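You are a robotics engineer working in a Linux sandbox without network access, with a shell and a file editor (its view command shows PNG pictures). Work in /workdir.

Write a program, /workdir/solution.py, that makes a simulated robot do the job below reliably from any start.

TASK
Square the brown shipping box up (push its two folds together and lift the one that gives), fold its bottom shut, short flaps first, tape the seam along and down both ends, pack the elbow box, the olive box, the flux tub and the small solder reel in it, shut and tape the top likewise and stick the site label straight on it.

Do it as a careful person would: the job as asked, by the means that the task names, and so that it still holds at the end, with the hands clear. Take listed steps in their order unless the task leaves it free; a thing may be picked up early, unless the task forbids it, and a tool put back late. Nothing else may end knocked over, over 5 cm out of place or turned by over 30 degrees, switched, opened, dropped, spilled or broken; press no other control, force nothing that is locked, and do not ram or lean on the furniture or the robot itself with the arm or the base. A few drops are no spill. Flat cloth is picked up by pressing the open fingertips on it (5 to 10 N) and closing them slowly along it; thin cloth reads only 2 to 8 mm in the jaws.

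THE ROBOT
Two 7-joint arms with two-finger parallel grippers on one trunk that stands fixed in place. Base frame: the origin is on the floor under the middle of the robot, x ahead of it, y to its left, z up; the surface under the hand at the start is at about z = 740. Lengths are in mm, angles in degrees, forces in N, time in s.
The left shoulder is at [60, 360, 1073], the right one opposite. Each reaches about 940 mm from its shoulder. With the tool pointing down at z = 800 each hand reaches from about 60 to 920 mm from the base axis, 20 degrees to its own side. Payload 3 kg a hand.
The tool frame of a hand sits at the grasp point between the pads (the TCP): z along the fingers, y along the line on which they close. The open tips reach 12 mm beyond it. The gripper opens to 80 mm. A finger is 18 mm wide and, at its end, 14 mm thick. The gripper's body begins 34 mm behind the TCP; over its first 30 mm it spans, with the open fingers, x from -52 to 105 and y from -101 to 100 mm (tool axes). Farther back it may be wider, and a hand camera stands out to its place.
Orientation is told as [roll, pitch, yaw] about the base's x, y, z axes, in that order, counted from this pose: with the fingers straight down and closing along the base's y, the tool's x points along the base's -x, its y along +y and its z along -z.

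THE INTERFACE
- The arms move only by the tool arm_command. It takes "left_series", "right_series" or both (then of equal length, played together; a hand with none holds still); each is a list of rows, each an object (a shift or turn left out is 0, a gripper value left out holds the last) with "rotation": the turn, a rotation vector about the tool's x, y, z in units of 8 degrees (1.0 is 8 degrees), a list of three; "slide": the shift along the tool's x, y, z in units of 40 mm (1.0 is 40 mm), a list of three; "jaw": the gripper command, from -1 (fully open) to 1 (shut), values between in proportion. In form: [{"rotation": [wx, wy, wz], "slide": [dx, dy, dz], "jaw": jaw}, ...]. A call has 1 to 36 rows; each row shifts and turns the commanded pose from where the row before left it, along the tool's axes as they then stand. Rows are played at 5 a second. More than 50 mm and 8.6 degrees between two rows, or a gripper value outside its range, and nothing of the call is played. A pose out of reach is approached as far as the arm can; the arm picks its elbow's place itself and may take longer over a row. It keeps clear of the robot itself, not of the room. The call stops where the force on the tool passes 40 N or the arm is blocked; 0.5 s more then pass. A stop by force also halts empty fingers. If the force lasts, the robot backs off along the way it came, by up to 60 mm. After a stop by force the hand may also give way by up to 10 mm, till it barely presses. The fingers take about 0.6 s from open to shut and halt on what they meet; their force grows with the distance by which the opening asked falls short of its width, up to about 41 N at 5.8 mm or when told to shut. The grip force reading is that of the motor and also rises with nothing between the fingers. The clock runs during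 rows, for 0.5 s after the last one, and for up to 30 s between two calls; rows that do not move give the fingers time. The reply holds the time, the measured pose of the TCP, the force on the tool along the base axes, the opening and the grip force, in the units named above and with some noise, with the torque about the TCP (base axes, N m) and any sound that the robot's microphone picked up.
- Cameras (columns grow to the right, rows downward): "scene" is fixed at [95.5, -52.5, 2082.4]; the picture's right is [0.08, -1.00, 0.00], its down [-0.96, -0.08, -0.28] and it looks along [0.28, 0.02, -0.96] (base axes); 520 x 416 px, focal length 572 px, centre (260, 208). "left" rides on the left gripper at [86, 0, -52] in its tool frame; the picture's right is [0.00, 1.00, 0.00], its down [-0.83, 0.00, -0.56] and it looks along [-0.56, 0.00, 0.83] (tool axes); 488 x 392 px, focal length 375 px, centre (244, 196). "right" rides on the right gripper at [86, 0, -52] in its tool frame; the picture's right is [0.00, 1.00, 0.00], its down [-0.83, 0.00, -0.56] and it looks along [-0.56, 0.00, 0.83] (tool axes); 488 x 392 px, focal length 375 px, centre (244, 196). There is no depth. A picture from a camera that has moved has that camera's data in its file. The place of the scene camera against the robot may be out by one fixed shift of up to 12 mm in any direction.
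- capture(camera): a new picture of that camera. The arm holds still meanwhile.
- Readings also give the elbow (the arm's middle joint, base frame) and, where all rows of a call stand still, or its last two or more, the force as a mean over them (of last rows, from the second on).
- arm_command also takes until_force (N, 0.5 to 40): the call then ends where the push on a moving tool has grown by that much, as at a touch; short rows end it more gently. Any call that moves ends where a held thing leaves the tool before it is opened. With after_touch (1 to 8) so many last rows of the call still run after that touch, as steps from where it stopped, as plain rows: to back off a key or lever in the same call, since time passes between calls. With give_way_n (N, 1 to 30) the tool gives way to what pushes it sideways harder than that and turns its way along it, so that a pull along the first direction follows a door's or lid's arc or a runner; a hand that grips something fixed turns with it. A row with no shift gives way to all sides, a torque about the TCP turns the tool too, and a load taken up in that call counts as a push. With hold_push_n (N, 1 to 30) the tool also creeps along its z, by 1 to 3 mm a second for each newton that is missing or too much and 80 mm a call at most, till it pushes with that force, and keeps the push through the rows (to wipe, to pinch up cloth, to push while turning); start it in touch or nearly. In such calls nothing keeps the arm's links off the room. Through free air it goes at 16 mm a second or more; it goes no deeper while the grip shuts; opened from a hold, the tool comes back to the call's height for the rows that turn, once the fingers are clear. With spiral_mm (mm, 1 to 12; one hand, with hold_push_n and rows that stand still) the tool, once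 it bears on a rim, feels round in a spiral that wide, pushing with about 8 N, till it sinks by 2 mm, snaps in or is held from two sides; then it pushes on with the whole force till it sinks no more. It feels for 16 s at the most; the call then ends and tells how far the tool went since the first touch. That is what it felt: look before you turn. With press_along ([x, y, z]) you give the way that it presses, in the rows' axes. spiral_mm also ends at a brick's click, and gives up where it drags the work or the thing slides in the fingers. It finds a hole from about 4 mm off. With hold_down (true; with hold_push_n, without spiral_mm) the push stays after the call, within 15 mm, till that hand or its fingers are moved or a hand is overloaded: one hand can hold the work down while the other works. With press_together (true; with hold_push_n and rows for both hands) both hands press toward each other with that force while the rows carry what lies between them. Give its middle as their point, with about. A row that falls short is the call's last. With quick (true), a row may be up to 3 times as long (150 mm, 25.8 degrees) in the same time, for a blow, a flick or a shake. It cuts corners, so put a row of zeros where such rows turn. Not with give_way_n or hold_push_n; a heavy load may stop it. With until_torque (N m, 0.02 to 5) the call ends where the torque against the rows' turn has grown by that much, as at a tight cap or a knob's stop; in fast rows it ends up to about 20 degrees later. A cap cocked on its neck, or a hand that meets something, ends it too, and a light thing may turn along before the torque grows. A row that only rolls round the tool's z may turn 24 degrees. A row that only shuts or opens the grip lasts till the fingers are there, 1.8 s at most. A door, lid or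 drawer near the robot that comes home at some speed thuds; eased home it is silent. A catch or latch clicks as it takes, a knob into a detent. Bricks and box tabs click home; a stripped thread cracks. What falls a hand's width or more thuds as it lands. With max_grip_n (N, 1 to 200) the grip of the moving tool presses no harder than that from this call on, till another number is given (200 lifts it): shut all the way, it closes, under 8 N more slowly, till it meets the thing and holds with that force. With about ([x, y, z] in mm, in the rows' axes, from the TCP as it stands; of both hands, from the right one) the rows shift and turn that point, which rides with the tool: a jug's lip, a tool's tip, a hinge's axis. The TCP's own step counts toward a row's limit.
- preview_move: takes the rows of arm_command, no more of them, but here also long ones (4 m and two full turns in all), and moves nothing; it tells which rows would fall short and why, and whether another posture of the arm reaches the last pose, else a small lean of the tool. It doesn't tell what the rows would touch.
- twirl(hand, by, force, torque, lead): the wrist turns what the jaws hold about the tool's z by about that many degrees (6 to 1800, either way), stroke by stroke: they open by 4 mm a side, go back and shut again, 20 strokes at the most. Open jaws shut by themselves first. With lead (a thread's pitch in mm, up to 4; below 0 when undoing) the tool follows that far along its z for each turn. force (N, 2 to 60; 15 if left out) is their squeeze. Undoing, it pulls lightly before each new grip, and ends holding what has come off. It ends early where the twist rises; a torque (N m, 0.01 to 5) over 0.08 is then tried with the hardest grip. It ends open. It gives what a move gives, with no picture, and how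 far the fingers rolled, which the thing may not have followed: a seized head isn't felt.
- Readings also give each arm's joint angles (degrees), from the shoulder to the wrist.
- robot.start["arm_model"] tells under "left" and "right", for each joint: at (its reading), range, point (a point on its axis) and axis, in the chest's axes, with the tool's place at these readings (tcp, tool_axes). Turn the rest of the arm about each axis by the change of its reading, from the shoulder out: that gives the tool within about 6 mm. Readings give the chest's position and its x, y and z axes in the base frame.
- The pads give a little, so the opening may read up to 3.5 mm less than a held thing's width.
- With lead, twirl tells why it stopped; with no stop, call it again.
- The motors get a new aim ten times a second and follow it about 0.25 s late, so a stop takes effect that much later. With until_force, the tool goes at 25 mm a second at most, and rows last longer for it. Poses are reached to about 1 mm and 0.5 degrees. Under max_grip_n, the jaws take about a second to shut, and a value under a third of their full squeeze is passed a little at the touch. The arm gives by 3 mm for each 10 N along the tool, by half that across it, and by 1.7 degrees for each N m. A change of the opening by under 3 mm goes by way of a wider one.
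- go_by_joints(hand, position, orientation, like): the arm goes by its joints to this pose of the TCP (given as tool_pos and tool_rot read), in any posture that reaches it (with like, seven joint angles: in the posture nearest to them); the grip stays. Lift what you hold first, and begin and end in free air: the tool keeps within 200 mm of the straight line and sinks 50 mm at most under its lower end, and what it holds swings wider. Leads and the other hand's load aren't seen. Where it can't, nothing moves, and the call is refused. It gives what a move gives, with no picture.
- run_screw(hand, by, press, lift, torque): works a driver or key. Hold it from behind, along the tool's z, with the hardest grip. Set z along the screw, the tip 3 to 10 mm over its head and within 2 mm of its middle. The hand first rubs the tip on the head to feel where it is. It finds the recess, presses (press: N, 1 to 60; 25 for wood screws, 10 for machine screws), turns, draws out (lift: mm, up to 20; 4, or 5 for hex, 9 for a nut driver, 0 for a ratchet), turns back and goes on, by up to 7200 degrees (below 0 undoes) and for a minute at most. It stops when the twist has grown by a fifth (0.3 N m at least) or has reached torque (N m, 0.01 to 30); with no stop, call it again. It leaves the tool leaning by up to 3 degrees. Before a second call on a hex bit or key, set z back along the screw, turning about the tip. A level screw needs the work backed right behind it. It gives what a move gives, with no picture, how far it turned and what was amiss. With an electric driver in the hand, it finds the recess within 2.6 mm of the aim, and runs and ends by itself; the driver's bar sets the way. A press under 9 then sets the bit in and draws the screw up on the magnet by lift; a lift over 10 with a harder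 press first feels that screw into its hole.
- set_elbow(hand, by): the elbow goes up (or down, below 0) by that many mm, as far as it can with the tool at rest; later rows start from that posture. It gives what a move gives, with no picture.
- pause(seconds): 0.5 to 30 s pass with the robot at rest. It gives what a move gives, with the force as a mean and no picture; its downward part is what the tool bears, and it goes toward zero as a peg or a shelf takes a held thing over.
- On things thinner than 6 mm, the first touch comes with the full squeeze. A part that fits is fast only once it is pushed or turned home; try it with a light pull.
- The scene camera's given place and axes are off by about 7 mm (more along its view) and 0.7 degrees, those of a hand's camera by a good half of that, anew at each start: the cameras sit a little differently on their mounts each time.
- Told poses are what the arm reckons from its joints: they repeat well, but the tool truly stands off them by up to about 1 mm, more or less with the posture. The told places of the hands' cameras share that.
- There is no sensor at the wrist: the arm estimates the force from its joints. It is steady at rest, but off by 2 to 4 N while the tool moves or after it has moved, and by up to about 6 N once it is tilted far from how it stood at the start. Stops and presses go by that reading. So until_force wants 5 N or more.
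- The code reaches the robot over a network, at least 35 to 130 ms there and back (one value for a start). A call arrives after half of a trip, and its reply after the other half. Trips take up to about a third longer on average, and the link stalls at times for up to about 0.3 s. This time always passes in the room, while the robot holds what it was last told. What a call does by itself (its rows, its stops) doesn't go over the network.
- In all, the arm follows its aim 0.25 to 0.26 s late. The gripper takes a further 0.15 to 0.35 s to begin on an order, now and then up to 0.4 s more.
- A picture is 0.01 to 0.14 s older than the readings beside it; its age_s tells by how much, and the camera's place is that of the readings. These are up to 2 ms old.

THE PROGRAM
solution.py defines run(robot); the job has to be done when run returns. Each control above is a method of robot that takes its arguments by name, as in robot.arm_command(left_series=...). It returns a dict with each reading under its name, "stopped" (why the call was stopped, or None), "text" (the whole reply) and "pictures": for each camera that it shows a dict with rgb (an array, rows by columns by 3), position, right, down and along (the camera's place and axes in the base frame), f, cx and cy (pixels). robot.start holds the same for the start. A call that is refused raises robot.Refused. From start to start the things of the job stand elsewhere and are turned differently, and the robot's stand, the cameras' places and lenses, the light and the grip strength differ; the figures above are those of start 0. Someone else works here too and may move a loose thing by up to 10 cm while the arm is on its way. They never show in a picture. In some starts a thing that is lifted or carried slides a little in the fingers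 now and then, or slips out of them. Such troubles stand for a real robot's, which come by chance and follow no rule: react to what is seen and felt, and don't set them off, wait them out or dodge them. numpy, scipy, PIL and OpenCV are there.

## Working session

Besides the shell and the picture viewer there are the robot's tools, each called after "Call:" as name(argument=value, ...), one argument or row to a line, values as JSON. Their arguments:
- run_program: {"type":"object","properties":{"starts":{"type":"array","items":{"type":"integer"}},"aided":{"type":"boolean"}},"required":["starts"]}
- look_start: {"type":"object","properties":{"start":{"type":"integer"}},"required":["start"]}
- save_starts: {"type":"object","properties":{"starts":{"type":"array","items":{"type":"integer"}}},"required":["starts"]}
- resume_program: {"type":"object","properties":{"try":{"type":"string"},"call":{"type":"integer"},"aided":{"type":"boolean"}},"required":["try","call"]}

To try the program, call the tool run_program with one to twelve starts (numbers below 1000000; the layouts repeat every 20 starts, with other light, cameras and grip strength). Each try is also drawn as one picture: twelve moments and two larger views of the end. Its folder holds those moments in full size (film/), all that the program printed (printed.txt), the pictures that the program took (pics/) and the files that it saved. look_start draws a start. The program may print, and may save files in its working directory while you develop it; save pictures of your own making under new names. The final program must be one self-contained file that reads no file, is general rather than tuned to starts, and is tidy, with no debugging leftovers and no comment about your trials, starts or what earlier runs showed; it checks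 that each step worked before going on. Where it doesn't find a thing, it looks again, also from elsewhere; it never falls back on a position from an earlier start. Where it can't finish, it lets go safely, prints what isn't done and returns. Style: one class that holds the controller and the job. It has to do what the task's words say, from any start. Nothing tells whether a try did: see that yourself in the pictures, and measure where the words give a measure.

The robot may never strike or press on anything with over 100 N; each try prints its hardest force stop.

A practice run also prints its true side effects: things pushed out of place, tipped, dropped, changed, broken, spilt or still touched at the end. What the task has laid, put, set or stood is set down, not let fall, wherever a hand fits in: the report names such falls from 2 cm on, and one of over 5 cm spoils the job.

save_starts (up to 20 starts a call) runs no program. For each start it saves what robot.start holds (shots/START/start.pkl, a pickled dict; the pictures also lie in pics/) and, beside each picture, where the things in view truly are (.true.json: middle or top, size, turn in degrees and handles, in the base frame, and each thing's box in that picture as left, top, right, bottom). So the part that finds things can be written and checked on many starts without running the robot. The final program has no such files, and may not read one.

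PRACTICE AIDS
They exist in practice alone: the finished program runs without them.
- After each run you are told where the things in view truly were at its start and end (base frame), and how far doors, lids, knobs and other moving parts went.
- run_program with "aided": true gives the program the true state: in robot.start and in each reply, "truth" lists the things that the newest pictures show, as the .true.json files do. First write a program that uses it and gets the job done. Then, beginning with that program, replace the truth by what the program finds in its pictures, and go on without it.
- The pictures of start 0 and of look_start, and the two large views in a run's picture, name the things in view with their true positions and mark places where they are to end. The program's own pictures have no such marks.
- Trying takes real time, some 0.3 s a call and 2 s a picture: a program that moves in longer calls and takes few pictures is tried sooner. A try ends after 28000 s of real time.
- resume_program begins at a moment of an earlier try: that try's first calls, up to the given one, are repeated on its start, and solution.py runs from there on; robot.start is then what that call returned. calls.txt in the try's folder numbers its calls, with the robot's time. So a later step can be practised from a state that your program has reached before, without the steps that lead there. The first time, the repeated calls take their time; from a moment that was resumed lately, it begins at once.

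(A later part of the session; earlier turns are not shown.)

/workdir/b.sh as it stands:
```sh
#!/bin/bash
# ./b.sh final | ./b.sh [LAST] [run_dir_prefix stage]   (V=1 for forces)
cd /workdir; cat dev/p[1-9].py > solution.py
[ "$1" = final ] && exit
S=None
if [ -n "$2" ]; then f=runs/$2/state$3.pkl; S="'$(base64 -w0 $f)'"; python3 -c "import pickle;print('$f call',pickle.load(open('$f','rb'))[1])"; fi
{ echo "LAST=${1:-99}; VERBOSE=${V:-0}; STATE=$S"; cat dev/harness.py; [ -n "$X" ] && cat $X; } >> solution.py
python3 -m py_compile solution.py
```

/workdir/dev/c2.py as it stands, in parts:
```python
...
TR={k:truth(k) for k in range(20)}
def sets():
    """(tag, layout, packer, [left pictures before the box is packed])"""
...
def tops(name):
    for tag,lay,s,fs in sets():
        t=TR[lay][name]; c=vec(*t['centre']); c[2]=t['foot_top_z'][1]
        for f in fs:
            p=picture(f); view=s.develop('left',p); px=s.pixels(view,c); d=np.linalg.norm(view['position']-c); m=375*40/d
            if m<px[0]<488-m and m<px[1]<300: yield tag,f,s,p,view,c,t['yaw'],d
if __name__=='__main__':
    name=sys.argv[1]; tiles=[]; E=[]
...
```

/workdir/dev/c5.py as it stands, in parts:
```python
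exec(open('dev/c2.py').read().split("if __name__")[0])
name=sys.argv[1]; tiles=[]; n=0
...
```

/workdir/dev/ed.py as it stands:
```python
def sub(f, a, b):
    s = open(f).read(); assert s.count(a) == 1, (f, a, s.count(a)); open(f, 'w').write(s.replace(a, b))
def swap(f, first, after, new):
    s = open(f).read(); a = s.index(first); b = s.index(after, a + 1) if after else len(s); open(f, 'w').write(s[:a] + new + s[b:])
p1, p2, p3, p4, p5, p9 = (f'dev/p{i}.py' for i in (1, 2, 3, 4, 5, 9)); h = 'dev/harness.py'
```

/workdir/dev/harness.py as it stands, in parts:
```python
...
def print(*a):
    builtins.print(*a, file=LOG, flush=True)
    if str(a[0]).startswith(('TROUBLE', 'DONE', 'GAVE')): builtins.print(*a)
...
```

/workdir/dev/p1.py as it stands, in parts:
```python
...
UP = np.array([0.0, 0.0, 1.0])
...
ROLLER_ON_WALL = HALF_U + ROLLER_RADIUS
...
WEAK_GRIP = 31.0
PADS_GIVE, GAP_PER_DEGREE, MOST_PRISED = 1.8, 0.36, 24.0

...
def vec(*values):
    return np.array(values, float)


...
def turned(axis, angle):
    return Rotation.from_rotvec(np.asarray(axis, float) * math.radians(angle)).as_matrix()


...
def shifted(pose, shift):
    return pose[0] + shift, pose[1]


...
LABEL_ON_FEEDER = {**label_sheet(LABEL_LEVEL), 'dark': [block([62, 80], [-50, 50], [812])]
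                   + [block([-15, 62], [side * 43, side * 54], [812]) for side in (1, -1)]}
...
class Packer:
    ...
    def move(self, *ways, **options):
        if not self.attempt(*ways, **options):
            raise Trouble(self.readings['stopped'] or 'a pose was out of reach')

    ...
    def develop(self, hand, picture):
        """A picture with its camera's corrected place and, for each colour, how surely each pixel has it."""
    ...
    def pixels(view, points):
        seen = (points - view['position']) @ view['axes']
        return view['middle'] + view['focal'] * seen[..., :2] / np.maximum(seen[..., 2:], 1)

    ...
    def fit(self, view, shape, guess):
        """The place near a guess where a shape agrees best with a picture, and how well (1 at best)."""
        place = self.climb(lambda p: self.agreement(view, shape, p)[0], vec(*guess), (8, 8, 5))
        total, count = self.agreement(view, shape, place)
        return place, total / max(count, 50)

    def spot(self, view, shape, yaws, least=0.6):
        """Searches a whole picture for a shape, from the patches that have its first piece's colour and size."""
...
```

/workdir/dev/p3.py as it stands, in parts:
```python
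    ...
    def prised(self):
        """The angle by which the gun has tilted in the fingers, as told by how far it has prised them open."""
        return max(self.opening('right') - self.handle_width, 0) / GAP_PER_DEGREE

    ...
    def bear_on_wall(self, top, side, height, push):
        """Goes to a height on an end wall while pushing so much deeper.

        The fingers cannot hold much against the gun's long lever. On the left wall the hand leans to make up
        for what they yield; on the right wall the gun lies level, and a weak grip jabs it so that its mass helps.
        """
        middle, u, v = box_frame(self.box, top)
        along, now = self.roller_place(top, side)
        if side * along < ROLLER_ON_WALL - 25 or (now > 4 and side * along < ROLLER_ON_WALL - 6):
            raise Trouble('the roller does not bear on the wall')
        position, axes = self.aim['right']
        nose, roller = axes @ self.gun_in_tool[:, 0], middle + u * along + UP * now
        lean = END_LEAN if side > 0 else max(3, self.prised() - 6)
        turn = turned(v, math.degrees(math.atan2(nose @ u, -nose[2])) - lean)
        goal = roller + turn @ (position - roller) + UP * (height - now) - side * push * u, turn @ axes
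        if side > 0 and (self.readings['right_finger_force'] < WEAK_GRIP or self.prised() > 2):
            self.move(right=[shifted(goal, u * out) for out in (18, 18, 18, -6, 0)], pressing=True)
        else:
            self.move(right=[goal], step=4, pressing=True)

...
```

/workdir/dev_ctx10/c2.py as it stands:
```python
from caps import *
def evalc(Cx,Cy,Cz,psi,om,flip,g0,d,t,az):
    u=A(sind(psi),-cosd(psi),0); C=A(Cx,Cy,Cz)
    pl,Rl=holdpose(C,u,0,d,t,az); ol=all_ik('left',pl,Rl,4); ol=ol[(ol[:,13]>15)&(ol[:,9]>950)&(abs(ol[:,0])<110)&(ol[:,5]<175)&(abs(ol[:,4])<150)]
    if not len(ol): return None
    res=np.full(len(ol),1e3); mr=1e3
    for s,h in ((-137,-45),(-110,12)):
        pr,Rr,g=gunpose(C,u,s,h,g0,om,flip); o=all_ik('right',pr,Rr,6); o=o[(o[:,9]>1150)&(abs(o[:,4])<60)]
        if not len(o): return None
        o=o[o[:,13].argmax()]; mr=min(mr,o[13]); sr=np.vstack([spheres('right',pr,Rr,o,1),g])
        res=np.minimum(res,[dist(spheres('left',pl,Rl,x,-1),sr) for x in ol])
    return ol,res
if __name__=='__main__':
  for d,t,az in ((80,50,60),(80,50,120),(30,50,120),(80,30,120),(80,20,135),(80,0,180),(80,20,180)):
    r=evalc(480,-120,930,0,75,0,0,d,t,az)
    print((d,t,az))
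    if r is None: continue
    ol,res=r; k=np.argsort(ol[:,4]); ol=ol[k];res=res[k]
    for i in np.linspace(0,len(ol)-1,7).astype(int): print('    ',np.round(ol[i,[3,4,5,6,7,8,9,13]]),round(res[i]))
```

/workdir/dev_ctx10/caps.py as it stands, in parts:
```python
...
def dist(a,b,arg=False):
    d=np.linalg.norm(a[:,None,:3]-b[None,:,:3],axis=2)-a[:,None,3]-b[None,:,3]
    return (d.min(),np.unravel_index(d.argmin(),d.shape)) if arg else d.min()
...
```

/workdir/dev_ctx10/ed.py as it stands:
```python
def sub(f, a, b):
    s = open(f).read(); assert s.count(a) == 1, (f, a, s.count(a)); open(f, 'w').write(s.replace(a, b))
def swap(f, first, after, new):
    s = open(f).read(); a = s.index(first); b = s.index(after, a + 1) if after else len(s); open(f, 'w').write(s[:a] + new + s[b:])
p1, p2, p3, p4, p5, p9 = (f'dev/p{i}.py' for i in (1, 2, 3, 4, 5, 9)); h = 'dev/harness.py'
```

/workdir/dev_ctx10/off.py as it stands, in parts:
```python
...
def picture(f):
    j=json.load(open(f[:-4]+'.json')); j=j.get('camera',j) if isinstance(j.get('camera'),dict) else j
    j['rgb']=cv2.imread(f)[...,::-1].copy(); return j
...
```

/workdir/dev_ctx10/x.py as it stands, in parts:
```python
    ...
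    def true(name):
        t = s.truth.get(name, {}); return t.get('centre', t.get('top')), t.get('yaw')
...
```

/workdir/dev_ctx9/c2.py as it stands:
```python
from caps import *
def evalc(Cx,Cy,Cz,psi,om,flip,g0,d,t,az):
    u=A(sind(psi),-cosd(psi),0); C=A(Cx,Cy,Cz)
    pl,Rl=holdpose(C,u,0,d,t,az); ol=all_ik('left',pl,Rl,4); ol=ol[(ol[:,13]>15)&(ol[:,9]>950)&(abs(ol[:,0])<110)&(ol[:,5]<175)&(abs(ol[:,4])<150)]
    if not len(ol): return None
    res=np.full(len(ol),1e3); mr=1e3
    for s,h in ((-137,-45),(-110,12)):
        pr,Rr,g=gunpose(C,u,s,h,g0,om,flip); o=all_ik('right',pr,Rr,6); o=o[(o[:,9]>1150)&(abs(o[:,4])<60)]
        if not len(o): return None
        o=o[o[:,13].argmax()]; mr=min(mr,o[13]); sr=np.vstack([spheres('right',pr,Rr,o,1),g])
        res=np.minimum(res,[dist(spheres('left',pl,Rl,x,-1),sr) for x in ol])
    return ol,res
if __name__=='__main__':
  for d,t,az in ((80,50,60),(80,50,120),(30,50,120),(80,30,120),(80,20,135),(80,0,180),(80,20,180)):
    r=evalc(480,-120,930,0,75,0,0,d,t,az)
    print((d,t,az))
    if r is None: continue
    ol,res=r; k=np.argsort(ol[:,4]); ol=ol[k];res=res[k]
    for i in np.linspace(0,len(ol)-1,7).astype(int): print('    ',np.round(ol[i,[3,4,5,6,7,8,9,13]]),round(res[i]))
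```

Call:
resume_program(
  try="runs/100_start128",
  call=99,
)

```text
start 128: the program ran to its end; ended at 291 s after 27 calls; force stops 0; side effects: order box back bottom is still touched; order box front bottom is still touched; order gun is still touched; picture: runs/101_start128/film.png
truly, at the start (base frame, mm): brown shipping box middle [477.0, -116.0, 742.0], turned -80.0 degrees; elbow box middle [491.0, 230.0, 764.0], turned -85.0 degrees; brown shipping box inside top [433.0, -124.0, 828.0], turned -80.0 degrees; olive box middle [411.0, 125.0, 760.0], turned -85.0 degrees; flux tub middle [501.0, 131.0, 764.0], turned -85.0 degrees; small solder reel middle [401.0, 227.0, 759.0], turned -85.0 degrees; site label middle [628.0, 160.0, 815.0], turned -104.0 degrees; brown shipping box back wall middle [507.0, -283.0, 752.0], turned to 178.0 degrees (shut 90.0, open 0.0); brown shipping box back top flap middle [599.0, -267.0, 752.0], turned to 0.0 degrees (shut 90.0, open 0.0); brown shipping box left wall middle [471.0, -82.0, 749.0], turned to 2.0 degrees (shut 90.0, open 0.0); brown shipping box front top flap middle [570.0, -100.0, 742.0], turned to 0.0 degrees (shut 90.0, open 0.0); brown shipping box left top flap middle [560.0, -66.0, 749.0], turned to 0.0 degrees (shut 90.0, open 0.0); brown shipping box right wall middle [513.0, -318.0, 745.0], turned to 2.0 degrees (shut 90.0, open 0.0); brown shipping box back bottom flap middle [415.0, -300.0, 752.0], turned to 0.0 degrees (shut 90.0, open 0.0); brown shipping box right top flap middle [602.0, -302.0, 745.0], turned to -0.0 degrees (shut 90.0, open 0.0); brown shipping box front bottom flap middle [385.0, -133.0, 742.0], turned to 0.0 degrees (shut 90.0, open 0.0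)
truly, at the end (base frame, mm): brown shipping box middle [399.0, -158.0, 876.0], turned -94.0 degrees; elbow box middle [491.0, 230.0, 764.0], turned -85.0 degrees; brown shipping box inside top [485.0, -164.0, 921.0], turned -94.0 degrees; flux tub middle [501.0, 131.0, 764.0], turned -85.0 degrees; small solder reel middle [401.0, 227.0, 759.0], turned -85.0 degrees; site label middle [628.0, 160.0, 815.0], turned -104.0 degrees; brown shipping box right bottom flap middle [479.0, -240.0, 923.0], turned to 90.2 degrees (shut 90.0, open 0.0); brown shipping box back bottom flap middle [529.0, -162.0, 927.0], turned to 90.3 degrees (shut 90.0, open 0.0); brown shipping box front bottom flap middle [442.0, -161.0, 927.0], turned to 90.3 degrees (shut 90.0, open 0.0); brown shipping box right wall middle [478.0, -283.0, 876.0], turned to 91.6 degrees (shut 90.0, open 0.0); brown shipping box back wall middle [572.0, -164.0, 876.0], turned to 88.4 degrees (shut 90.0, open 0.0); brown shipping box left bottom flap middle [492.0, -83.0, 922.0], turned to 91.4 degrees (shut 90.0, open 0.0); red tape gun middle [498.0, 27.0, 1017.0], turned -25.0 degrees; brown shipping box right top flap middle [478.0, -283.0, 786.0], turned to -0.0 degrees (shut 90.0, open 0.0); brown shipping box left wall middle [493.0, -40.0, 876.0], turned to 91.6 degrees (shut 90.0, open 0.0); brown shipping box back top flap middle [573.0, -164.0, 783.0], turned to -1.4 degrees (shut 90.0, open 0.0)
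truly, parts that move: brown shipping box back wall turns from 90 (shut) to 0 (open) degrees: 178 at the start, 49.2 to 178 on the way, 88.4 at the end; brown shipping box back top flap turns from 90 (shut) to 0 (open) degrees: 0 at the start, -1.4 to 0.5 on the way, -1.4 at the end; brown shipping box left wall turns from 90 (shut) to 0 (open) degrees: 2 at the start, 2 to 130.8 on the way, 91.6 at the end; brown shipping box front top flap turns from 90 (shut) to 0 (open) degrees: 0 at the start, 0 to 0.8 on the way, 0.8 at the end; brown shipping box left top flap turns from 90 (shut) to 0 (open) degrees: 0 at the start, 0 to 0 on the way, 0 at the end; brown shipping box right wall turns from 90 (shut) to 0 (open) degrees: 2 at the start, 2 to 130.8 on the way, 91.6 at the end; brown shipping box back bottom flap turns from 90 (shut) to 0 (open) degrees: 0 at the start, 0 to 90.3 on the way, 90.3 at the end; brown shipping box right top flap turns from 90 (shut) to 0 (open) degrees: -0 at the start, -0 to -0 on the way, -0 at the end
```

```bash
cd /workdir; tail -9 $(ls -d runs/* | tail -1)/log.txt | cut -c1-200
```

```text
[114 sight_gun:1413] gun reach 268.2 [-26.7  32.5 265. ] grip 20.8
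[117 swing:1403] swing left [-52. -45. 110. 106.  -6.  61. -81.] [ 93.  23. -26. 104. -39.  71. -61.]
[119 run_tape:1100] roller [-161.1   40. ] [-161.6   40.7    0.8] 22.0 [ 0.4 -1.9 -3. ] [-2.2 -0.9  0.8] 
[122 sight_gun:1413] gun reach None [-25.1  32.5 263.2] grip 21.0
[122 sight_seam:1415] seam [-5.1  0.2 -0.5] true None [ 486.  -162.8   -3.2]
[123 start_tape:1457] roller [-146.1  -45.     3. ] [-144.7  -45.6   -0.6] 22.0 [ 1.1 -1.1 -2.1] [-1.1  1.2 16.7] 
[124 start_tape:1458] roller [-128.1  -45.     3. ] [-133.1  -45.    -0.5] 22.1 [ 0.3  4.  -4.8] [-1.4  1.2 16.2] 
[125 start_tape:1462] jab (18, 18, 18, -6, 0) 1 [-142.2  -47.7] 0.5555555555555536 [ 0.2 -0.1 -3. ] [-1.6  1.9 17.1]
[126 sight_gun:1413] gun reach None [-26.8  32.5 264.9] grip 20.9
```

```bash
cd /workdir; cat > /tmp/e.py <<'E'
exec(open('dev/ed.py').read())
sub(p3,"""        if side > 0 and (self.readings['right_finger_force'] < WEAK_GRIP or self.prised() > 2):
            self.move(right=[shifted(goal, u * out) for out in (18, 18, 18, -6, 0)], pressing=True)""","""        if self.readings['right_finger_force'] < WEAK_GRIP or self.prised() > 2:
            self.move(right=[shifted(goal, side * u * out) for out in (18, 18, 18, -6, 0)], pressing=True)""")
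sub(p3,"""        The fingers cannot hold much against the gun's long lever. On the left wall the hand leans to make up
        for what they yield; on the right wall the gun lies level, and a weak grip jabs it so that its mass helps.
""","""        The fingers cannot hold much against the gun's long lever, so a weak grip jabs it, and its mass helps.
        On the left wall the hand leans to make up for what they yield; on the right wall the gun lies level.
""")
E
python3 /tmp/e.py; ./b.sh 4 100_start128 4; head -22 runs/100_start117/log.txt | cut -c1-150; head -22 runs/100_start139/log.txt | cut -c1-150; ls runs/100_start117/pics | head -20
```

```text
runs/100_start128/state4.pkl call 99
== 0 find the things (call 0)
TROUBLE [15] not found: label survey:621
[18 swing:1403] swing left [  6. -29.   2. 136.   1.  73.   7.] [  6. -29.   2. 136.   1.  74.   7.]
[20 swing:1403] swing right [ -9. -26.  -9. 133.  -4.  73. -16.] [ -9. -26.  -9. 133.  -4.  73. -16.]
[31] found tape gun [ 462.3 -539.     0.5] 0
[35 align_camera:1417] aligned right [0.6 0.5]
[42] found label [587.8  92.   -0.1] 0
[46 align_camera:1417] aligned left [-0.2  0.2]
box [ 442.8 -220.6   -0.1] gun [ 462.3 -539.     0.5] label [587.8  92.   -0.1] work [ 490. -160.    0.] mount [-3.1  1.9 -5.1] [-3. -1. -0.]
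== 1 square the box up (call 46)
[49] found box [ 444.8 -217.9   -0.2] 0
[51] found tape gun [ 466.4 -538.2    0.2] 0
[59] found tape gun [ 467.  -566.6    0.4] 0
[61 make_room:689] STOP stopped in row 7 (right hand): touch [ 451.   300.9 1150.5] [ 444.6 -218.1  765.4]
[65] found box [ 445.7 -227.7   -0. ] 0
[67 still_there:1420] still match 0.71 gain 0.01 [ 2.8  1.2 -0.2]
[80] found box [ 490.  -240.9   -0.7] 0
== 2 turn its bottom up (call 80)
[82] found box [ 490.  -241.1   -0.8] 0
[83 swing:1403] swing left [-46. -43.  42. 135.  28.  81. -16.] [-53.  29. 100. 128. 144.  15. -61.]
[84 swing:1403] swing right [ -1. -20.  14. 119.   4.  96.  -5.] [-31. -13.  -5. 145.  72.  88. -16.]
[96] found box [ 489.6 -157.    -0. ] 0
== 0 find the things (call 0)
[8] found tape gun [ 552.2 -529.8  -10.2] 0
[12 align_camera:1417] aligned right [0.3 0.7]
[20 travel:314] left hand out of reach, approached as far as the arm can: row 8 (row 8: the arm is stretched; short by 10.0 mm and 0.0 degrees)
[20 travel:314] [ 688   57 1120] [ 24  52   7  29  -5 114   1] [ 331  231 1201] [ 450 -500 1149] [-16 -26  -3 134  -2  73 -18] [  -3 -347 1393]
[29 travel:314] left hand out of reach, approached as far as the arm can: row 6 (row 6: the arm is stretched; short by 26.0 mm and 1.0 degrees)
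[29 travel:314] [ 663   69 1181] [ 24  44   6  34  -4 117   1] [ 312  241 1244] [ 450 -500 1149] [-16 -26  -3 134  -2  73 -18] [  -4 -347 1393]
[30 travel:320] left hand out of reach, approached as far as the arm can: row 2 (row 2: the arm is stretched; short by 9.0 mm and 0.0 degrees)
[30 travel:320] [ 665   70 1182] [ 24  46   6  30  -4 118   0] [ 318  238 1232] [ 450 -500 1149] [-16 -26  -3 134  -2  73 -18] [  -4 -347 1393]
[35 travel:314] left hand out of reach, approached as far as the arm can: row 11 (row 11: the arm is stretched; short by 14.0 mm and 1.0 degrees)
[35 travel:314] [ 617  -16 1180] [ 33  49   2  25  -2 121   1] [ 303  197 1218] [ 450 -500 1149] [-16 -26  -3 134  -2  73 -18] [  -4 -347 1393]
[36 travel:320] left hand out of reach, approached as far as the arm can: row 2 (row 2: the arm is stretched; short by 8.0 mm and 1.0 degrees)
[36 travel:320] [ 616  -17 1180] [ 33  49   2  26  -2 120   1] [ 302  197 1219] [ 450 -500 1149] [-16 -26  -3 134  -2  73 -18] [  -4 -347 1393]
TROUBLE [38] the label was not found survey:628 align_cameras:591 find_label:568 find:1408 find:541
[41 swing:1403] swing left [ 19. -30.  -8. 136.  -5.  73.  13.] [  4. -30.   4. 136.   2.  73.   7.]
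[43 swing:1403] swing right [-16. -26.  -3. 133.  -2.  73. -18.] [ -8. -26. -10. 133.  -5.  73. -16.]
[51] found tape gun [ 556.5 -530.1  -10.2] 0
[55 align_camera:1417] aligned right [0.4 0.5]
[62] found label [633.8  60.5 -19.3] 0
[66 align_camera:1417] aligned left [0.4 0.1]
box [ 491.4 -275.6  -24.4] gun [ 556.5 -530.1  -10.2] label [633.8  60.5 -19.3] work [ 490.  -173.6    0. ] mount [ 1.3 -1.  -4. ] [0.7 0.7 1. ]
== 1 square the box up (call 66)
000_left.json
000_left.png
000_right.json
000_right.png
000_scene.json
000_scene.png
002_left.json
002_left.png
003_right.json
003_right.png
006_left.json
006_left.png
007_right.json
007_right.png
009_left.json
009_left.png
010_right.json
010_right.png
013_left.json
013_left.png
```

Call:
resume_program(
  try="runs/100_start128",
  call=99,
)

```text
start 128: the program ran to its end; ended at 527 s after 130 calls; force stops 2, the hardest at 55 N; side effects: none; picture: runs/102_start128/film.png
truly, at the start (base frame, mm): brown shipping box middle [477.0, -116.0, 742.0], turned -80.0 degrees; elbow box middle [491.0, 230.0, 764.0], turned -85.0 degrees; brown shipping box inside top [433.0, -124.0, 828.0], turned -80.0 degrees; olive box middle [411.0, 125.0, 760.0], turned -85.0 degrees; flux tub middle [501.0, 131.0, 764.0], turned -85.0 degrees; small solder reel middle [401.0, 227.0, 759.0], turned -85.0 degrees; site label middle [628.0, 160.0, 815.0], turned -104.0 degrees; brown shipping box back wall middle [507.0, -283.0, 752.0], turned to 178.0 degrees (shut 90.0, open 0.0); brown shipping box back top flap middle [599.0, -267.0, 752.0], turned to 0.0 degrees (shut 90.0, open 0.0); brown shipping box left wall middle [471.0, -82.0, 749.0], turned to 2.0 degrees (shut 90.0, open 0.0);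 brown shipping box front top flap middle [570.0, -100.0, 742.0], turned to 0.0 degrees (shut 90.0, open 0.0); brown shipping box left top flap middle [560.0, -66.0, 749.0], turned to 0.0 degrees (shut 90.0, open 0.0); brown shipping box right wall middle [513.0, -318.0, 745.0], turned to 2.0 degrees (shut 90.0, open 0.0); brown shipping box back bottom flap middle [415.0, -300.0, 752.0], turned to 0.0 degrees (shut 90.0, open 0.0); brown shipping box right top flap middle [602.0, -302.0, 745.0], turned to -0.0 degrees (shut 90.0, open 0.0); brown shipping box front bottom flap middle [385.0, -133.0, 742.0], turned to 0.0 degrees (shut 90.0, open 0.0)
truly, at the end (base frame, mm): brown shipping box middle [294.0, -212.0, 876.0], turned -143.0 degrees; elbow box middle [491.0, 230.0, 764.0], turned -85.0 degrees; olive box middle [411.0, 125.0, 760.0], turned -85.0 degrees; flux tub middle [501.0, 131.0, 764.0], turned -85.0 degrees; small solder reel middle [401.0, 227.0, 759.0], turned -85.0 degrees; site label middle [628.0, 160.0, 815.0], turned -104.0 degrees; brown shipping box back bottom flap middle [376.0, -325.0, 953.0], turned to 52.9 degrees (shut 90.0, open 0.0); brown shipping box back wall middle [396.0, -353.0, 876.0], turned to 90.8 degrees (shut 90.0, open 0.0); brown shipping box right bottom flap middle [283.0, -330.0, 924.0], turned to 89.6 degrees (shut 90.0, open 0.0); brown shipping box left bottom flap middle [408.0, -235.0, 923.0], turned to 90.9 degrees (shut 90.0, open 0.0); brown shipping box front bottom flap middle [315.0, -240.0, 953.0], turned to 53.4 degrees (shut 90.0, open 0.0); brown shipping box right wall middle [248.0, -356.0, 876.0], turned to 89.2 degrees (shut 90.0, open 0.0); brown shipping box back top flap middle [397.0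, -353.0, 783.0], turned to -0.2 degrees (shut 90.0, open 0.0); order tray middle [451.0, 181.0, 746.0], turned -85.0 degrees; brown shipping box right top flap middle [248.0, -355.0, 787.0], turned to 0.1 degrees (shut 90.0, open 0.0)
truly, parts that move: brown shipping box back wall turns from 90 (shut) to 0 (open) degrees: 178 at the start, 88.4 to 178 on the way, 90.8 at the end; brown shipping box back top flap turns from 90 (shut) to 0 (open) degrees: 0 at the start, -3.7 to 0.3 on the way, -0.2 at the end; brown shipping box left wall turns from 90 (shut) to 0 (open) degrees: 2 at the start, 2 to 91.6 on the way, 89.2 at the end; brown shipping box front top flap turns from 90 (shut) to 0 (open) degrees: 0 at the start, 0 to 1.9 on the way, 1.9 at the end; brown shipping box left top flap turns from 90 (shut) to 0 (open) degrees: 0 at the start, 0 to 0 on the way, 0 at the end; brown shipping box right wall turns from 90 (shut) to 0 (open) degrees: 2 at the start, 2 to 91.6 on the way, 89.2 at the end; brown shipping box back bottom flap turns from 90 (shut) to 0 (open) degrees: 0 at the start, 0 to 90.3 on the way, 52.9 at the end; brown shipping box right top flap turns from 90 (shut) to 0 (open) degrees: -0 at the start, -0 to 0.1 on the way, 0.1 at the end
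TROUBLE [142] the tape does not stick tape_bottom:1161 tape:1154 run_tape:1104 start_tape:1056
TROUBLE [151] stopped in row 13 (right hand): the force on the tool passed its limit at 55 N (the readings are from after th let_go:363 break_off_taping:1130 put_gun_back:962
TROUBLE [188] a pose was out of reach tape_bottom:1161 tape:1154 run_tape:1102
TROUBLE [190] what was held slipped out of the fingers let_go:363 break_off_taping:1127
TROUBLE [213] the tape gun was missed tape_bottom:1161 tape:1153 take_gun:916 grip_gun:863
TROUBLE [224] stopped in row 10 (right hand): the force on the tool passed its limit at 40 N (the readings are from after th tape_bottom:1161 tape:1153 take_gun:910 ready_gun:906 carry_gun:873
GAVE UP tape its bottom
```

```bash
cd /workdir; tail -n +11 $(ls -d runs/* | tail -1)/log.txt | cut -c1-170
```

```text
[122 sight_seam:1415] seam [-4.6  0.2 -0.5] true None [ 486.7 -162.6   -3. ]
[123 start_tape:1052] roller [-146.1  -45.     3. ] [-146.   -45.4    0.1] 22.0 [-0.2 -0.5 -1.6] [-0.9  0.2 15.7] 
[124 start_tape:1053] roller [-128.1  -45.     3. ] [-133.6  -45.1    0.3] 22.1 [-0.2  3.3 -3.4] [-1.4 -0.6 14.9] 
[125 bear_on_wall:1434]    wall (-45.0, 6) [-141.8  -46. ] pry 1.7 [ 0.4  1.6 -3.9] 
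[126 bear_on_wall:1434]    wall (-45.0, 6) [-141.1  -45.7] pry 3.1 [-0.5  1.7 -1.6] 
[127 bear_on_wall:1434]    wall (-45.0, 6) [-139.7  -45.2] pry 4.2 [-0.6  1.5 -1.8] 
[128 bear_on_wall:1434]    wall (-45.0, 6) [-140.8  -45.7] pry 5.8 [-1.2  1.4 -2.3] 
[129 bear_on_wall:1434]    wall (-45.0, 6) [-138.9  -45.6] pry 6.7 [ 0.2  1.8 -3.4] 
[130 bear_on_wall:1434]    wall (-45.0, 6) [-139.9  -44.2] pry 8.3 [-0.2  1.2 -3.3] 
[131 bear_on_wall:1434]    wall (-45.0, 6) [-139.5  -45.9] pry 9.4 [ 0.4  2.5 -3.1] 
[132 bear_on_wall:1434]    wall (-45.0, 6) [-137.2  -43.7] pry 10.3 [ 0.6  1.2 -4.2] 
[133 bear_on_wall:1434]    wall (-45.0, 6) [-140.   -45.7] pry 12.5 [ 0.5  2.4 -2.4] 
[134 bear_on_wall:1434]    wall (-45.0, 6) [-141.5  -43.8] pry 13.6 [-0.7  1.9 -2.6] 
[135 bear_on_wall:1434]    wall (-45.0, 6) [-143.2  -45.1] pry 15.6 [-0.4  1.1 -3.9] 
[136 bear_on_wall:1434]    wall (-45.0, 6) [-144.   -45.3] pry 16.9 [-1.   1.4 -2.8] 
[137 bear_on_wall:1434]    wall (-45.0, 6) [-144.9  -44.2] pry 18.1 [-1.4  2.1 -3. ] 
[138 bear_on_wall:1434]    wall (-45.0, 6) [-145.4  -45.6] pry 19.2 [-0.3  1.5 -4. ] 
[139 bear_on_wall:1434]    wall (-45.0, 6) [-145.   -44.8] pry 19.4 [-0.1  3.6 -2.5] 
[140 bear_on_wall:1434]    wall (-45.0, 6) [-145.6  -44.9] pry 20.8 [-0.9  3.   0.4] 
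[141 bear_on_wall:1434]    wall (-45.0, 6) [-149.6  -44.2] pry 22.8 [-0.7  3.5  0.8] 
[142 bear_on_wall:1434]    wall (-45.0, 6) [-151.7  -43.5] pry 24.7 [ 0.7  2.9 -2.2] 
TROUBLE [142] the tape does not stick tape_bottom:1161 tape:1154 run_tape:1104 start_tape:1056
[143 withdraw:358] LIMIT right [ 156.7  -18.3 -102.7   98.2  -30.8   89.9 -119.2]
[144 withdraw:358] LIMIT right [ 158.8  -20.5 -100.3   88.1  -32.6   99.9 -120.1]
[149 put_gun_back:960] STOP stopped in row 5 (right hand): touch [ 380.2 -157.8 1002.1] [ 536.  -576.4 1018.7]
[151 put_gun_back:962] STOP stopped in row 13 (right hand): the force on the tool passed its limit at 55 N (the readings are from after th [ 380.1 -157.7 1002.1] [ 397.3 
TROUBLE [151] stopped in row 13 (right hand): the force on the tool passed its limit at 55 N (the readings are from after th let_go:363 break_off_taping:1130 put_gun_back
[153 put_gun_back:960] STOP stopped in row 8 (right hand): touch [ 380.2 -157.9 1002.1] [ 534.8 -577.8 1008.8]
[160 swing:1403] swing left [ 59. -41. -40. 135. -25.  80.  32.] [  4. -30.   4. 136.   2.  74.   7.]
[162 swing:1403] swing right [ 30. -36. -40. 133. -23.  77.   1.] [ -8. -27. -10. 134.  -5.  72. -16.]
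[168] found box [ 342.4 -320.8  -53.7] 0
[170] found tape gun [ 493.4 -538.9  -22.8] 0
[171 swing:1403] swing right [-10. -21. -12. 130.  -3.  85.   4.] [  44.  -47.  -63.  144.  -44.   69. -147.]
[173 still_there:1420] still match 0.67 gain 0.13 [ 5.3 -1.3  0.1]
[179 take_gun:922] STOP stopped in row 8 (right hand): touch [ 449.5  300.7 1150.4] [ 553.5 -583.4 1021.2]
[181 sight_gun:1413] gun reach 268.6 [-24.7  32.5 265.7] grip 21.1
[184 swing:1403] swing left [ 40.  14.  39. 119. -75.  49. -69.] [100.  12. -25. 121. -63.  38. -73.]
[186 run_tape:1100] roller [-161.1   40. ] [-161.7   42.2   -0.2] 22.0 [ 0.3 -0.8 -2.7] [-1.3 -0.6  0.5] 
[188 run_tape:1102] left hand out of reach, approached as far as the arm can: row 4 (row 4: the arm would meet the other arm; short by 4.0 mm and 0.0 degrees)
[188 run_tape:1102] [ 307 -344  985] [ 93  33 -21  96 -51  37 -83] [  76  122 1296] [ 498 -206 1238] [  14  -18    7  114   -3   82 -106] [  37 -356 1399]
TROUBLE [188] a pose was out of reach tape_bottom:1161 tape:1154 run_tape:1102
[190 break_off_taping:1127] heard: thud, thud
[190 break_off_taping:1127] STOP stopped in row 14 (right hand): the held thing left the tool; the commanded pose is now the measured one [ 307.  -342.4  983.2] [ 114.1 -
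TROUBLE [190] what was held slipped out of the fingers let_go:363 break_off_taping:1127
[195 swing:1403] swing left [ 50. -37. -34. 136. -20.  77.  28.] [  4. -30.   4. 137.   2.  73.   7.]
[197 swing:1403] swing right [-29. -26.   8. 134.   4.  73. -23.] [ -8. -26. -10. 134.  -5.  73. -16.]
[199] found box [ 346.2 -284.4  -52.7] 0
[207] found tape gun [ 542.  -769.7  -29.8] 0
[208 swing:1403] swing right [-23.  11. -20.  95.   3.  90.  -2.] [  64.  -47.  -91.  112.  -49.   74. -161.]
[210 still_there:1420] still match 0.70 gain 0.08 [-4.6  1.1 -2.9]
TROUBLE [213] the tape gun was missed tape_bottom:1161 tape:1153 take_gun:916 grip_gun:863
[216 swing:1403] swing left [  4. -30.   4. 136.   2.  73.   7.] [  4. -30.   4. 136.   2.  73.   7.]
[218 swing:1403] swing right [ 14. -30. -28. 133. -14.  75.  -7.] [ -6. -26. -12. 133.  -5.  73. -15.]
[220] found box [ 346.  -283.8  -52.8] 0
[222] found tape gun [ 568.3 -804.6   61.3] 0
[224 carry_gun:873] STOP stopped in row 10 (right hand): the force on the tool passed its limit at 40 N (the readings are from after th [ 449.6  300.6 1150.3] [ 554.1 -87
TROUBLE [224] stopped in row 10 (right hand): the force on the tool passed its limit at 40 N (the readings are from after th tape_bottom:1161 tape:1153 take_gun:910 ready
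[227 swing:1403] swing left [  4. -30.   4. 137.   2.  73.   7.] [  4. -30.   4. 137.   2.  73.   7.]
[229 swing:1403] swing right [-25. -26.   5. 133.   2.  73. -21.] [ -8. -26. -10. 133.  -5.  73. -15.]
GAVE UP tape its bottom
```

```bash
cd /workdir; sed -n '143,158p' runs/102_start128/calls.txt | cut -c1-200; ls runs/102_start128/film; grep -n "^\[15[0-9]" runs/102_start128/log.txt | cut -c1-330; sed -n 346,354p dev/p1.py
```

```text
143 321.9 s arm_command
144 323.5 s arm_command
145 326.3 s arm_command
146 328.5 s arm_command
147 332.2 s arm_command
148 334.7 s arm_command
149 336.3 s arm_command
150 337.7 s arm_command
151 341.1 s arm_command
152 344.5 s arm_command
153 346.8 s arm_command
154 348.2 s arm_command
155 352.5 s arm_command
156 355.4 s arm_command
157 356.8 s arm_command
158 360.3 s arm_command
00_236s.png
01_248s.png
02_278s.png
03_293s.png
04_310s.png
05_347s.png
06_366s.png
07_409s.png
08_431s.png
09_454s.png
10_506s.png
11_527s.png
36:[151 put_gun_back:962] STOP stopped in row 13 (right hand): the force on the tool passed its limit at 55 N (the readings are from after th [ 380.1 -157.7 1002.1] [ 397.3 -513.7  896.8]
38:[153 put_gun_back:960] STOP stopped in row 8 (right hand): touch [ 380.2 -157.9 1002.1] [ 534.8 -577.8 1008.8]
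        """Brings an arm whose shoulder or elbow has wound up back into its plain posture."""
        joints = self.readings[hand + '_joint angles']
        if max(abs(joints[0]), abs(joints[2]), 2 * abs(joints[4])) > 60:
            self.swing(hand, self.pose(hand), like=PLAIN_POSTURE)

    def go_home(self, *hands):
        self.travel(**{hand: (vec(*HOME[hand]), FINGERS_DOWN) for hand in hands or HANDS})
        for hand in hands or HANDS:
            self.unwind(hand)
```

View /workdir/runs/102_start128/film.png

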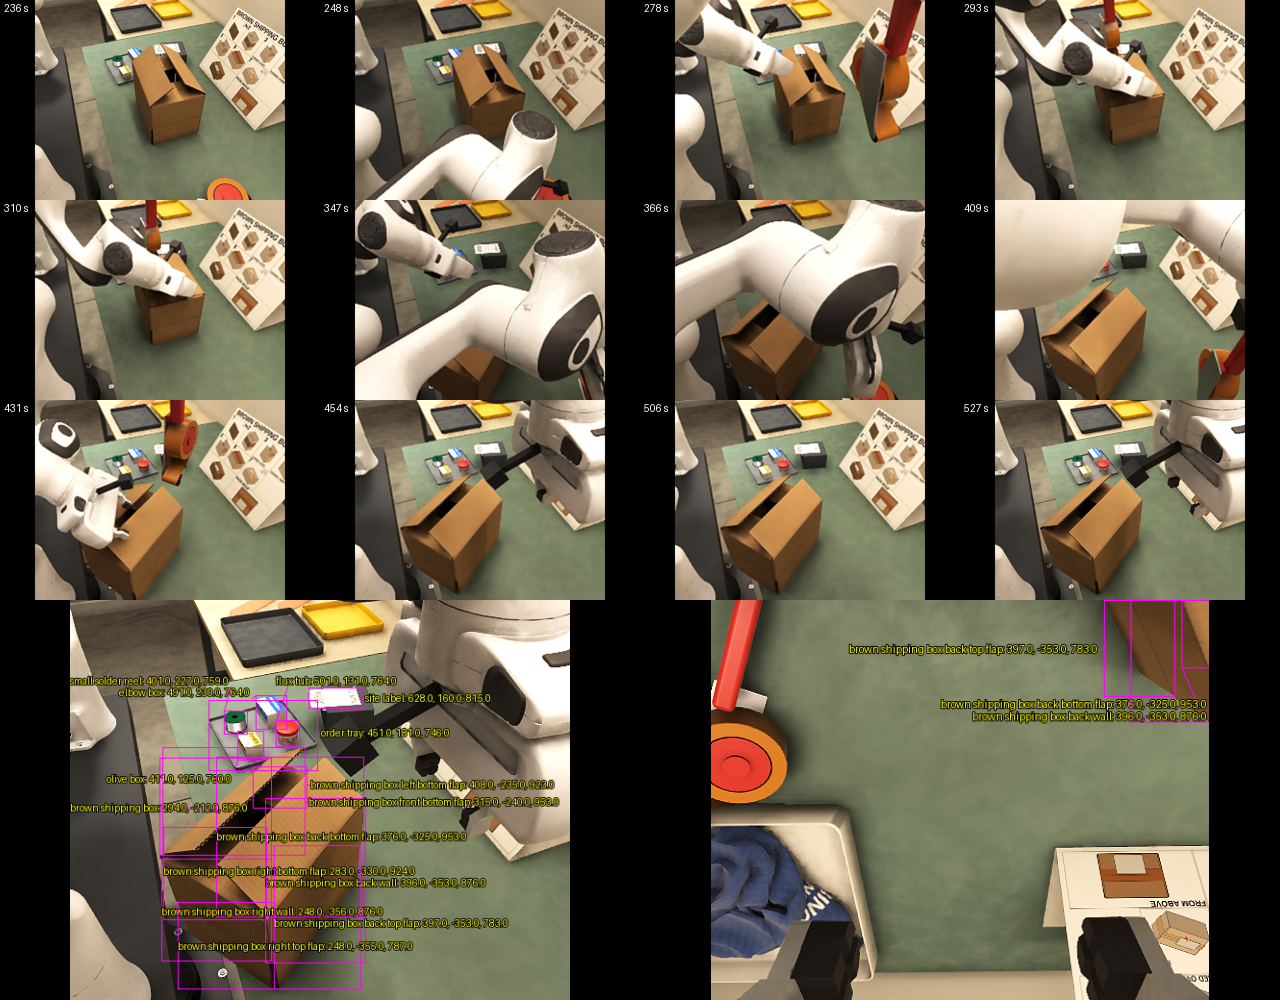

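```bash
cd /workdir; cat > /tmp/e.py <<'E'
exec(open('dev/ed.py').read())
sub(p3,"""            self.move(right=[shifted(goal, side * u * out) for out in (18, 18, 18, -6, 0)], pressing=True)""",
"""            clear = ROLLER_ON_WALL + 11 - side * (goal[0] + goal[1] @ self.roller_in_tool - middle) @ u
            self.move(right=[shifted(goal, side * u * out) for out in (clear, clear, clear, -6, 0)], pressing=True)""")
sub(p1,"1.8, 0.36, 24.0","1.8, 0.36, 12.0")
E
python3 /tmp/e.py; V=0 ./b.sh 4 100_start128 4
cat > dev/c6.py <<'E'
exec(open('dev/c2.py').read().split("if __name__")[0])
tiles=[]; M=[]; E=[]
for tag,lay,s,fs in sets():
    t=TR[lay]['site label']; c=vec(*t['centre']); true=vec(c[0],c[1],t['yaw']+90)
    for f in fs:
        if int(f[-12:-9])>70: continue
        p=picture(f); view=s.develop('left',p); px=s.pixels(view,c); d=np.linalg.norm(view['position']-c); m=375*75/d
        if not(m<px[0]<488-m and m<px[1]<290): continue
        place=s.spot(view,LABEL_ON_FEEDER,range(-40,41,10)); ok=place is not None and math.dist(place[:2],c[:2])<14
        q,match=s.fit(view,LABEL_ON_FEEDER,true); M.append(match)
        if ok: E.append(place-true)
        if not ok or match<0.66:
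            g=np.stack(np.meshgrid(np.arange(-90,90,1.5),np.arange(-90,90,1.5)),-1).reshape(-1,2)
            px=s.pixels(view,c+np.column_stack([g,np.zeros(len(g))])@turned(UP,true[2]).T).reshape(120,120,2).astype(np.float32)
            R=lambda a: cv2.remap(a,px[...,0],px[...,1],cv2.INTER_LINEAR)
            im=np.vstack([R(p['rgb'][...,::-1].copy()),np.dstack([((R(view['colours'][k])+1)*127).astype(np.uint8) for k in ('dark','white','white')])])
            cv2.putText(im,f'{tag} {f[-12:-9]} {d:.0f} {match:.2f}'+'+'*ok,(0,10),0,0.35,(0,0,255)); tiles.append(im)
print(len(tiles),len(M),np.percentile(M,[0,5,25,50,75]).round(2).tolist(),np.mean(E,0),np.std(E,0)); tiles=tiles[:36] or [np.zeros((240,120,3),np.uint8)]; tiles+=[tiles[0]*0]*(-len(tiles)%12)
cv2.imwrite('v/m.png',np.vstack([np.hstack(tiles[i:i+12]) for i in range(0,len(tiles),12)]))
E
python3 dev/c6.py
```

```text
runs/100_start128/state4.pkl call 99
92 206 [0.7, 0.85, 0.94, 0.96, 0.97] [ 0.2 -0.2 -0. ] [2.3 1.8 0.5]
```

Call:
resume_program(
  try="runs/100_start128",
  call=99,
)

```text
start 128: the program ran to its end; ended at 395 s after 66 calls; force stops 0; side effects: none; picture: runs/103_start128/film.png
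truly, at the start (base frame, mm): brown shipping box middle [477.0, -116.0, 742.0], turned -80.0 degrees; elbow box middle [491.0, 230.0, 764.0], turned -85.0 degrees; brown shipping box inside top [433.0, -124.0, 828.0], turned -80.0 degrees; olive box middle [411.0, 125.0, 760.0], turned -85.0 degrees; flux tub middle [501.0, 131.0, 764.0], turned -85.0 degrees; small solder reel middle [401.0, 227.0, 759.0], turned -85.0 degrees; site label middle [628.0, 160.0, 815.0], turned -104.0 degrees; brown shipping box back wall middle [507.0, -283.0, 752.0], turned to 178.0 degrees (shut 90.0, open 0.0); brown shipping box back top flap middle [599.0, -267.0, 752.0], turned to 0.0 degrees (shut 90.0, open 0.0); brown shipping box left wall middle [471.0, -82.0, 749.0], turned to 2.0 degrees (shut 90.0, open 0.0); brown shipping box front top flap middle [570.0, -100.0, 742.0], turned to 0.0 degrees (shut 90.0, open 0.0); brown shipping box left top flap middle [560.0, -66.0, 749.0], turned to 0.0 degrees (shut 90.0, open 0.0); brown shipping box right wall middle [513.0, -318.0, 745.0], turned to 2.0 degrees (shut 90.0, open 0.0); brown shipping box back bottom flap middle [415.0, -300.0, 752.0], turned to 0.0 degrees (shut 90.0, open 0.0); brown shipping box right top flap middle [602.0, -302.0, 745.0], turned to -0.0 degrees (shut 90.0, open 0.0); brown shipping box front bottom flap middle [385.0, -133.0, 742.0], turned to 0.0 degrees (shut 90.0, open 0.0)
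truly, at the end (base frame, mm): brown shipping box middle [400.0, -158.0, 876.0], turned -94.0 degrees; elbow box middle [491.0, 230.0, 764.0], turned -85.0 degrees; brown shipping box inside top [487.0, -164.0, 921.0], turned -94.0 degrees; olive box middle [411.0, 125.0, 760.0], turned -85.0 degrees; small solder reel middle [401.0, 227.0, 759.0], turned -85.0 degrees; site label middle [628.0, 160.0, 815.0], turned -104.0 degrees; brown shipping box right bottom flap middle [481.0, -240.0, 922.0], turned to 91.7 degrees (shut 90.0, open 0.0); brown shipping box right wall middle [479.0, -283.0, 876.0], turned to 91.6 degrees (shut 90.0, open 0.0); red tape gun middle [481.0, -536.0, 769.0], turned -23.0 degrees; brown shipping box front bottom flap middle [443.0, -161.0, 927.0], turned to 90.3 degrees (shut 90.0, open 0.0); brown shipping box back bottom flap middle [531.0, -162.0, 927.0], turned to 90.2 degrees (shut 90.0, open 0.0); order tray middle [451.0, 181.0, 746.0], turned -85.0 degrees; brown shipping box right top flap middle [479.0, -283.0, 787.0], turned to -0.0 degrees (shut 90.0, open 0.0); brown shipping box left wall middle [495.0, -40.0, 876.0], turned to 91.6 degrees (shut 90.0, open 0.0); brown shipping box left bottom flap middle [493.0, -83.0, 922.0], turned to 91.4 degrees (shut 90.0, open 0.0)
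truly, parts that move: brown shipping box back wall turns from 90 (shut) to 0 (open) degrees: 178 at the start, 88.4 to 178 on the way, 88.4 at the end; brown shipping box back top flap turns from 90 (shut) to 0 (open) degrees: 0 at the start, -0.8 to 0.3 on the way, 0.1 at the end; brown shipping box left wall turns from 90 (shut) to 0 (open) degrees: 2 at the start, 2 to 91.6 on the way, 91.6 at the end; brown shipping box front top flap turns from 90 (shut) to 0 (open) degrees: 0 at the start, 0 to 2.9 on the way, 1.6 at the end; brown shipping box left top flap turns from 90 (shut) to 0 (open) degrees: 0 at the start, 0 to 0 on the way, 0 at the end; brown shipping box right wall turns from 90 (shut) to 0 (open) degrees: 2 at the start, 2 to 91.6 on the way, 91.6 at the end; brown shipping box back bottom flap turns from 90 (shut) to 0 (open) degrees: 0 at the start, 0 to 90.3 on the way, 90.2 at the end; brown shipping box right top flap turns from 90 (shut) to 0 (open) degrees: -0 at the start, -0 to -0 on the way, -0 at the end
DONE
```

```bash
cd /workdir; tail -n +12 $(ls -d runs/* | tail -1)/log.txt | cut -c1-170 | head -40
```

```text
[123 start_tape:1053] roller [-146.1  -45.     3. ] [-148.2  -45.     0.1] 22.0 [ 0.9 -0.9 -1.6] [-1.6  1.2 17.1] 
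[124 start_tape:1054] roller [-128.1  -45.     3. ] [-133.5  -44.9   -0.2] 22.1 [-1.   3.9 -3.1] [-1.1  1.  15.7] 
[125 bear_on_wall:1435]    wall (-45.0, 6) [-140.8  -45.8] pry 1.4 [ 0.4  0.2 -2.9] 
[126 bear_on_wall:1435]    wall (-45.0, 6) [-140.   -45.6] pry 2.2 [-0.3  0.7 -2.1] 
[127 bear_on_wall:1435]    wall (-45.0, 6) [-140.3  -45.5] pry 3.9 [ 0.6  1.4 -2.1] rip
[128 bear_on_wall:1435]    wall (-28, 5) [-139.  -28.] pry 4.7 [-1.6  2.9 -2.6] 
[129 bear_on_wall:1435]    wall (-6, 4) [-139.2   -6.1] pry 5.8 [ 0.9  1.  -3.3] rip
[130 start_tape:1061] roller [-132.1   30. ] [-132.    30.5   -0.7] 22.0 [ 0.5 -0.6 -3.2] [-1.4  0.9 18.3] 
[131 start_tape:1063] roller [-106.1   24. ] [-106.7   28.6    0.8] 22.0 [0.5 1.4 6.2] [-1.3  0.9 17.2] rip
[132 start_tape:1065] roller [-106.1   21. ] [-107.2   28.2    0.9] 22.0 [-0.2 -0.4 13. ] [-0.9  0.5 16.9] 
[134 tape_seam:1075] roller [ 60.   7. -15.] [54.4 12.9  0.3] 22.0 [1.5 1.6 6.5] [-1.6 -1.6  0.5] rip, rip, rip, rip
[135 tape_seam:1079] roller [116.2   6.  -18. ] [110.3  11.5  -0.3] 22.2 [0.9 0.6 5.2] [-1.5 -1.6  1.2] rip, rip
[138 end_tape:1084] roller [142.1  11.  -18. ] [144.3  11.5  -1.4] 22.1 [ 0.3  0.5 -4. ] [ 0.8 -0.1 12.2] 
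[139 end_tape:1085] roller [146.1   2.  -82. ] [144.3   0.4   0.1] 23.3 [ 0.1 -1.9 -2.8] [ 0.3 -1.2 12.1] 
[140 bear_on_wall:1435]    wall (-12, 2) [150.3 -12.4] pry 4.2 [ 1.9 -1.3 -4.1] 
[141 bear_on_wall:1435]    wall (-28, 3) [149.4 -32.2] pry 5.0 [ 1.2 -1.6 -4.1] 
[142 bear_on_wall:1435]    wall (-28, 3) [146.1 -27.7] pry 5.0 [ 0.3 -1.3 -3.7] 
[143 bear_on_wall:1435]    wall (-28, 3) [144.6 -31.5] pry 5.8 [ 1.1 -2.2 -4.4] 
[144 bear_on_wall:1435]    wall (-28, 3) [144.3 -34.3] pry 7.2 [ 0.  -1.6 -3.2] rip
[145 bear_on_wall:1435]    wall (-47.0, 2) [144.  -52.1] pry 8.3 [ 1.8 -1.5 -2.8] rip
[146 end_tape:1090] roller [136. -45. -41.] [131.8 -43.8   1.9] 25.0 [ 1.5 -2.3 -4. ] [ 1.3 -0.3 11.2] 
[147 end_tape:1091] heard: snap
[147 end_tape:1091] roller [209. -45. -37.] [206.9 -45.    1.3] 25.0 [ 0.8 -1.6 -4.2] [-0.5  0.9 13.4] snap
[148 run_tape:1112] roller [256.1  20.  -20. ] [254.6  21.3   0.7] 24.1 [ 0.3 -1.6 -4.6] [-0.5  0.2 13. ] 
[152 put_gun_back:960] STOP stopped in row 5 (right hand): touch [ 449.8  300.7 1149.9] [ 531.4 -575.8 1026.6]
[154 put_gun_back:962] LIMIT right [ -28.7   13.2    1.8  167.1   -4.4   -0.4 -179.3]
[158] found box [ 488.  -162.4   -3.2] 0
[160 swing:1404] swing right [-65. -34.  37. 133.  21.  76. -38.] [ -8. -27. -10. 134.  -4.  73. -16.]
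DONE
```

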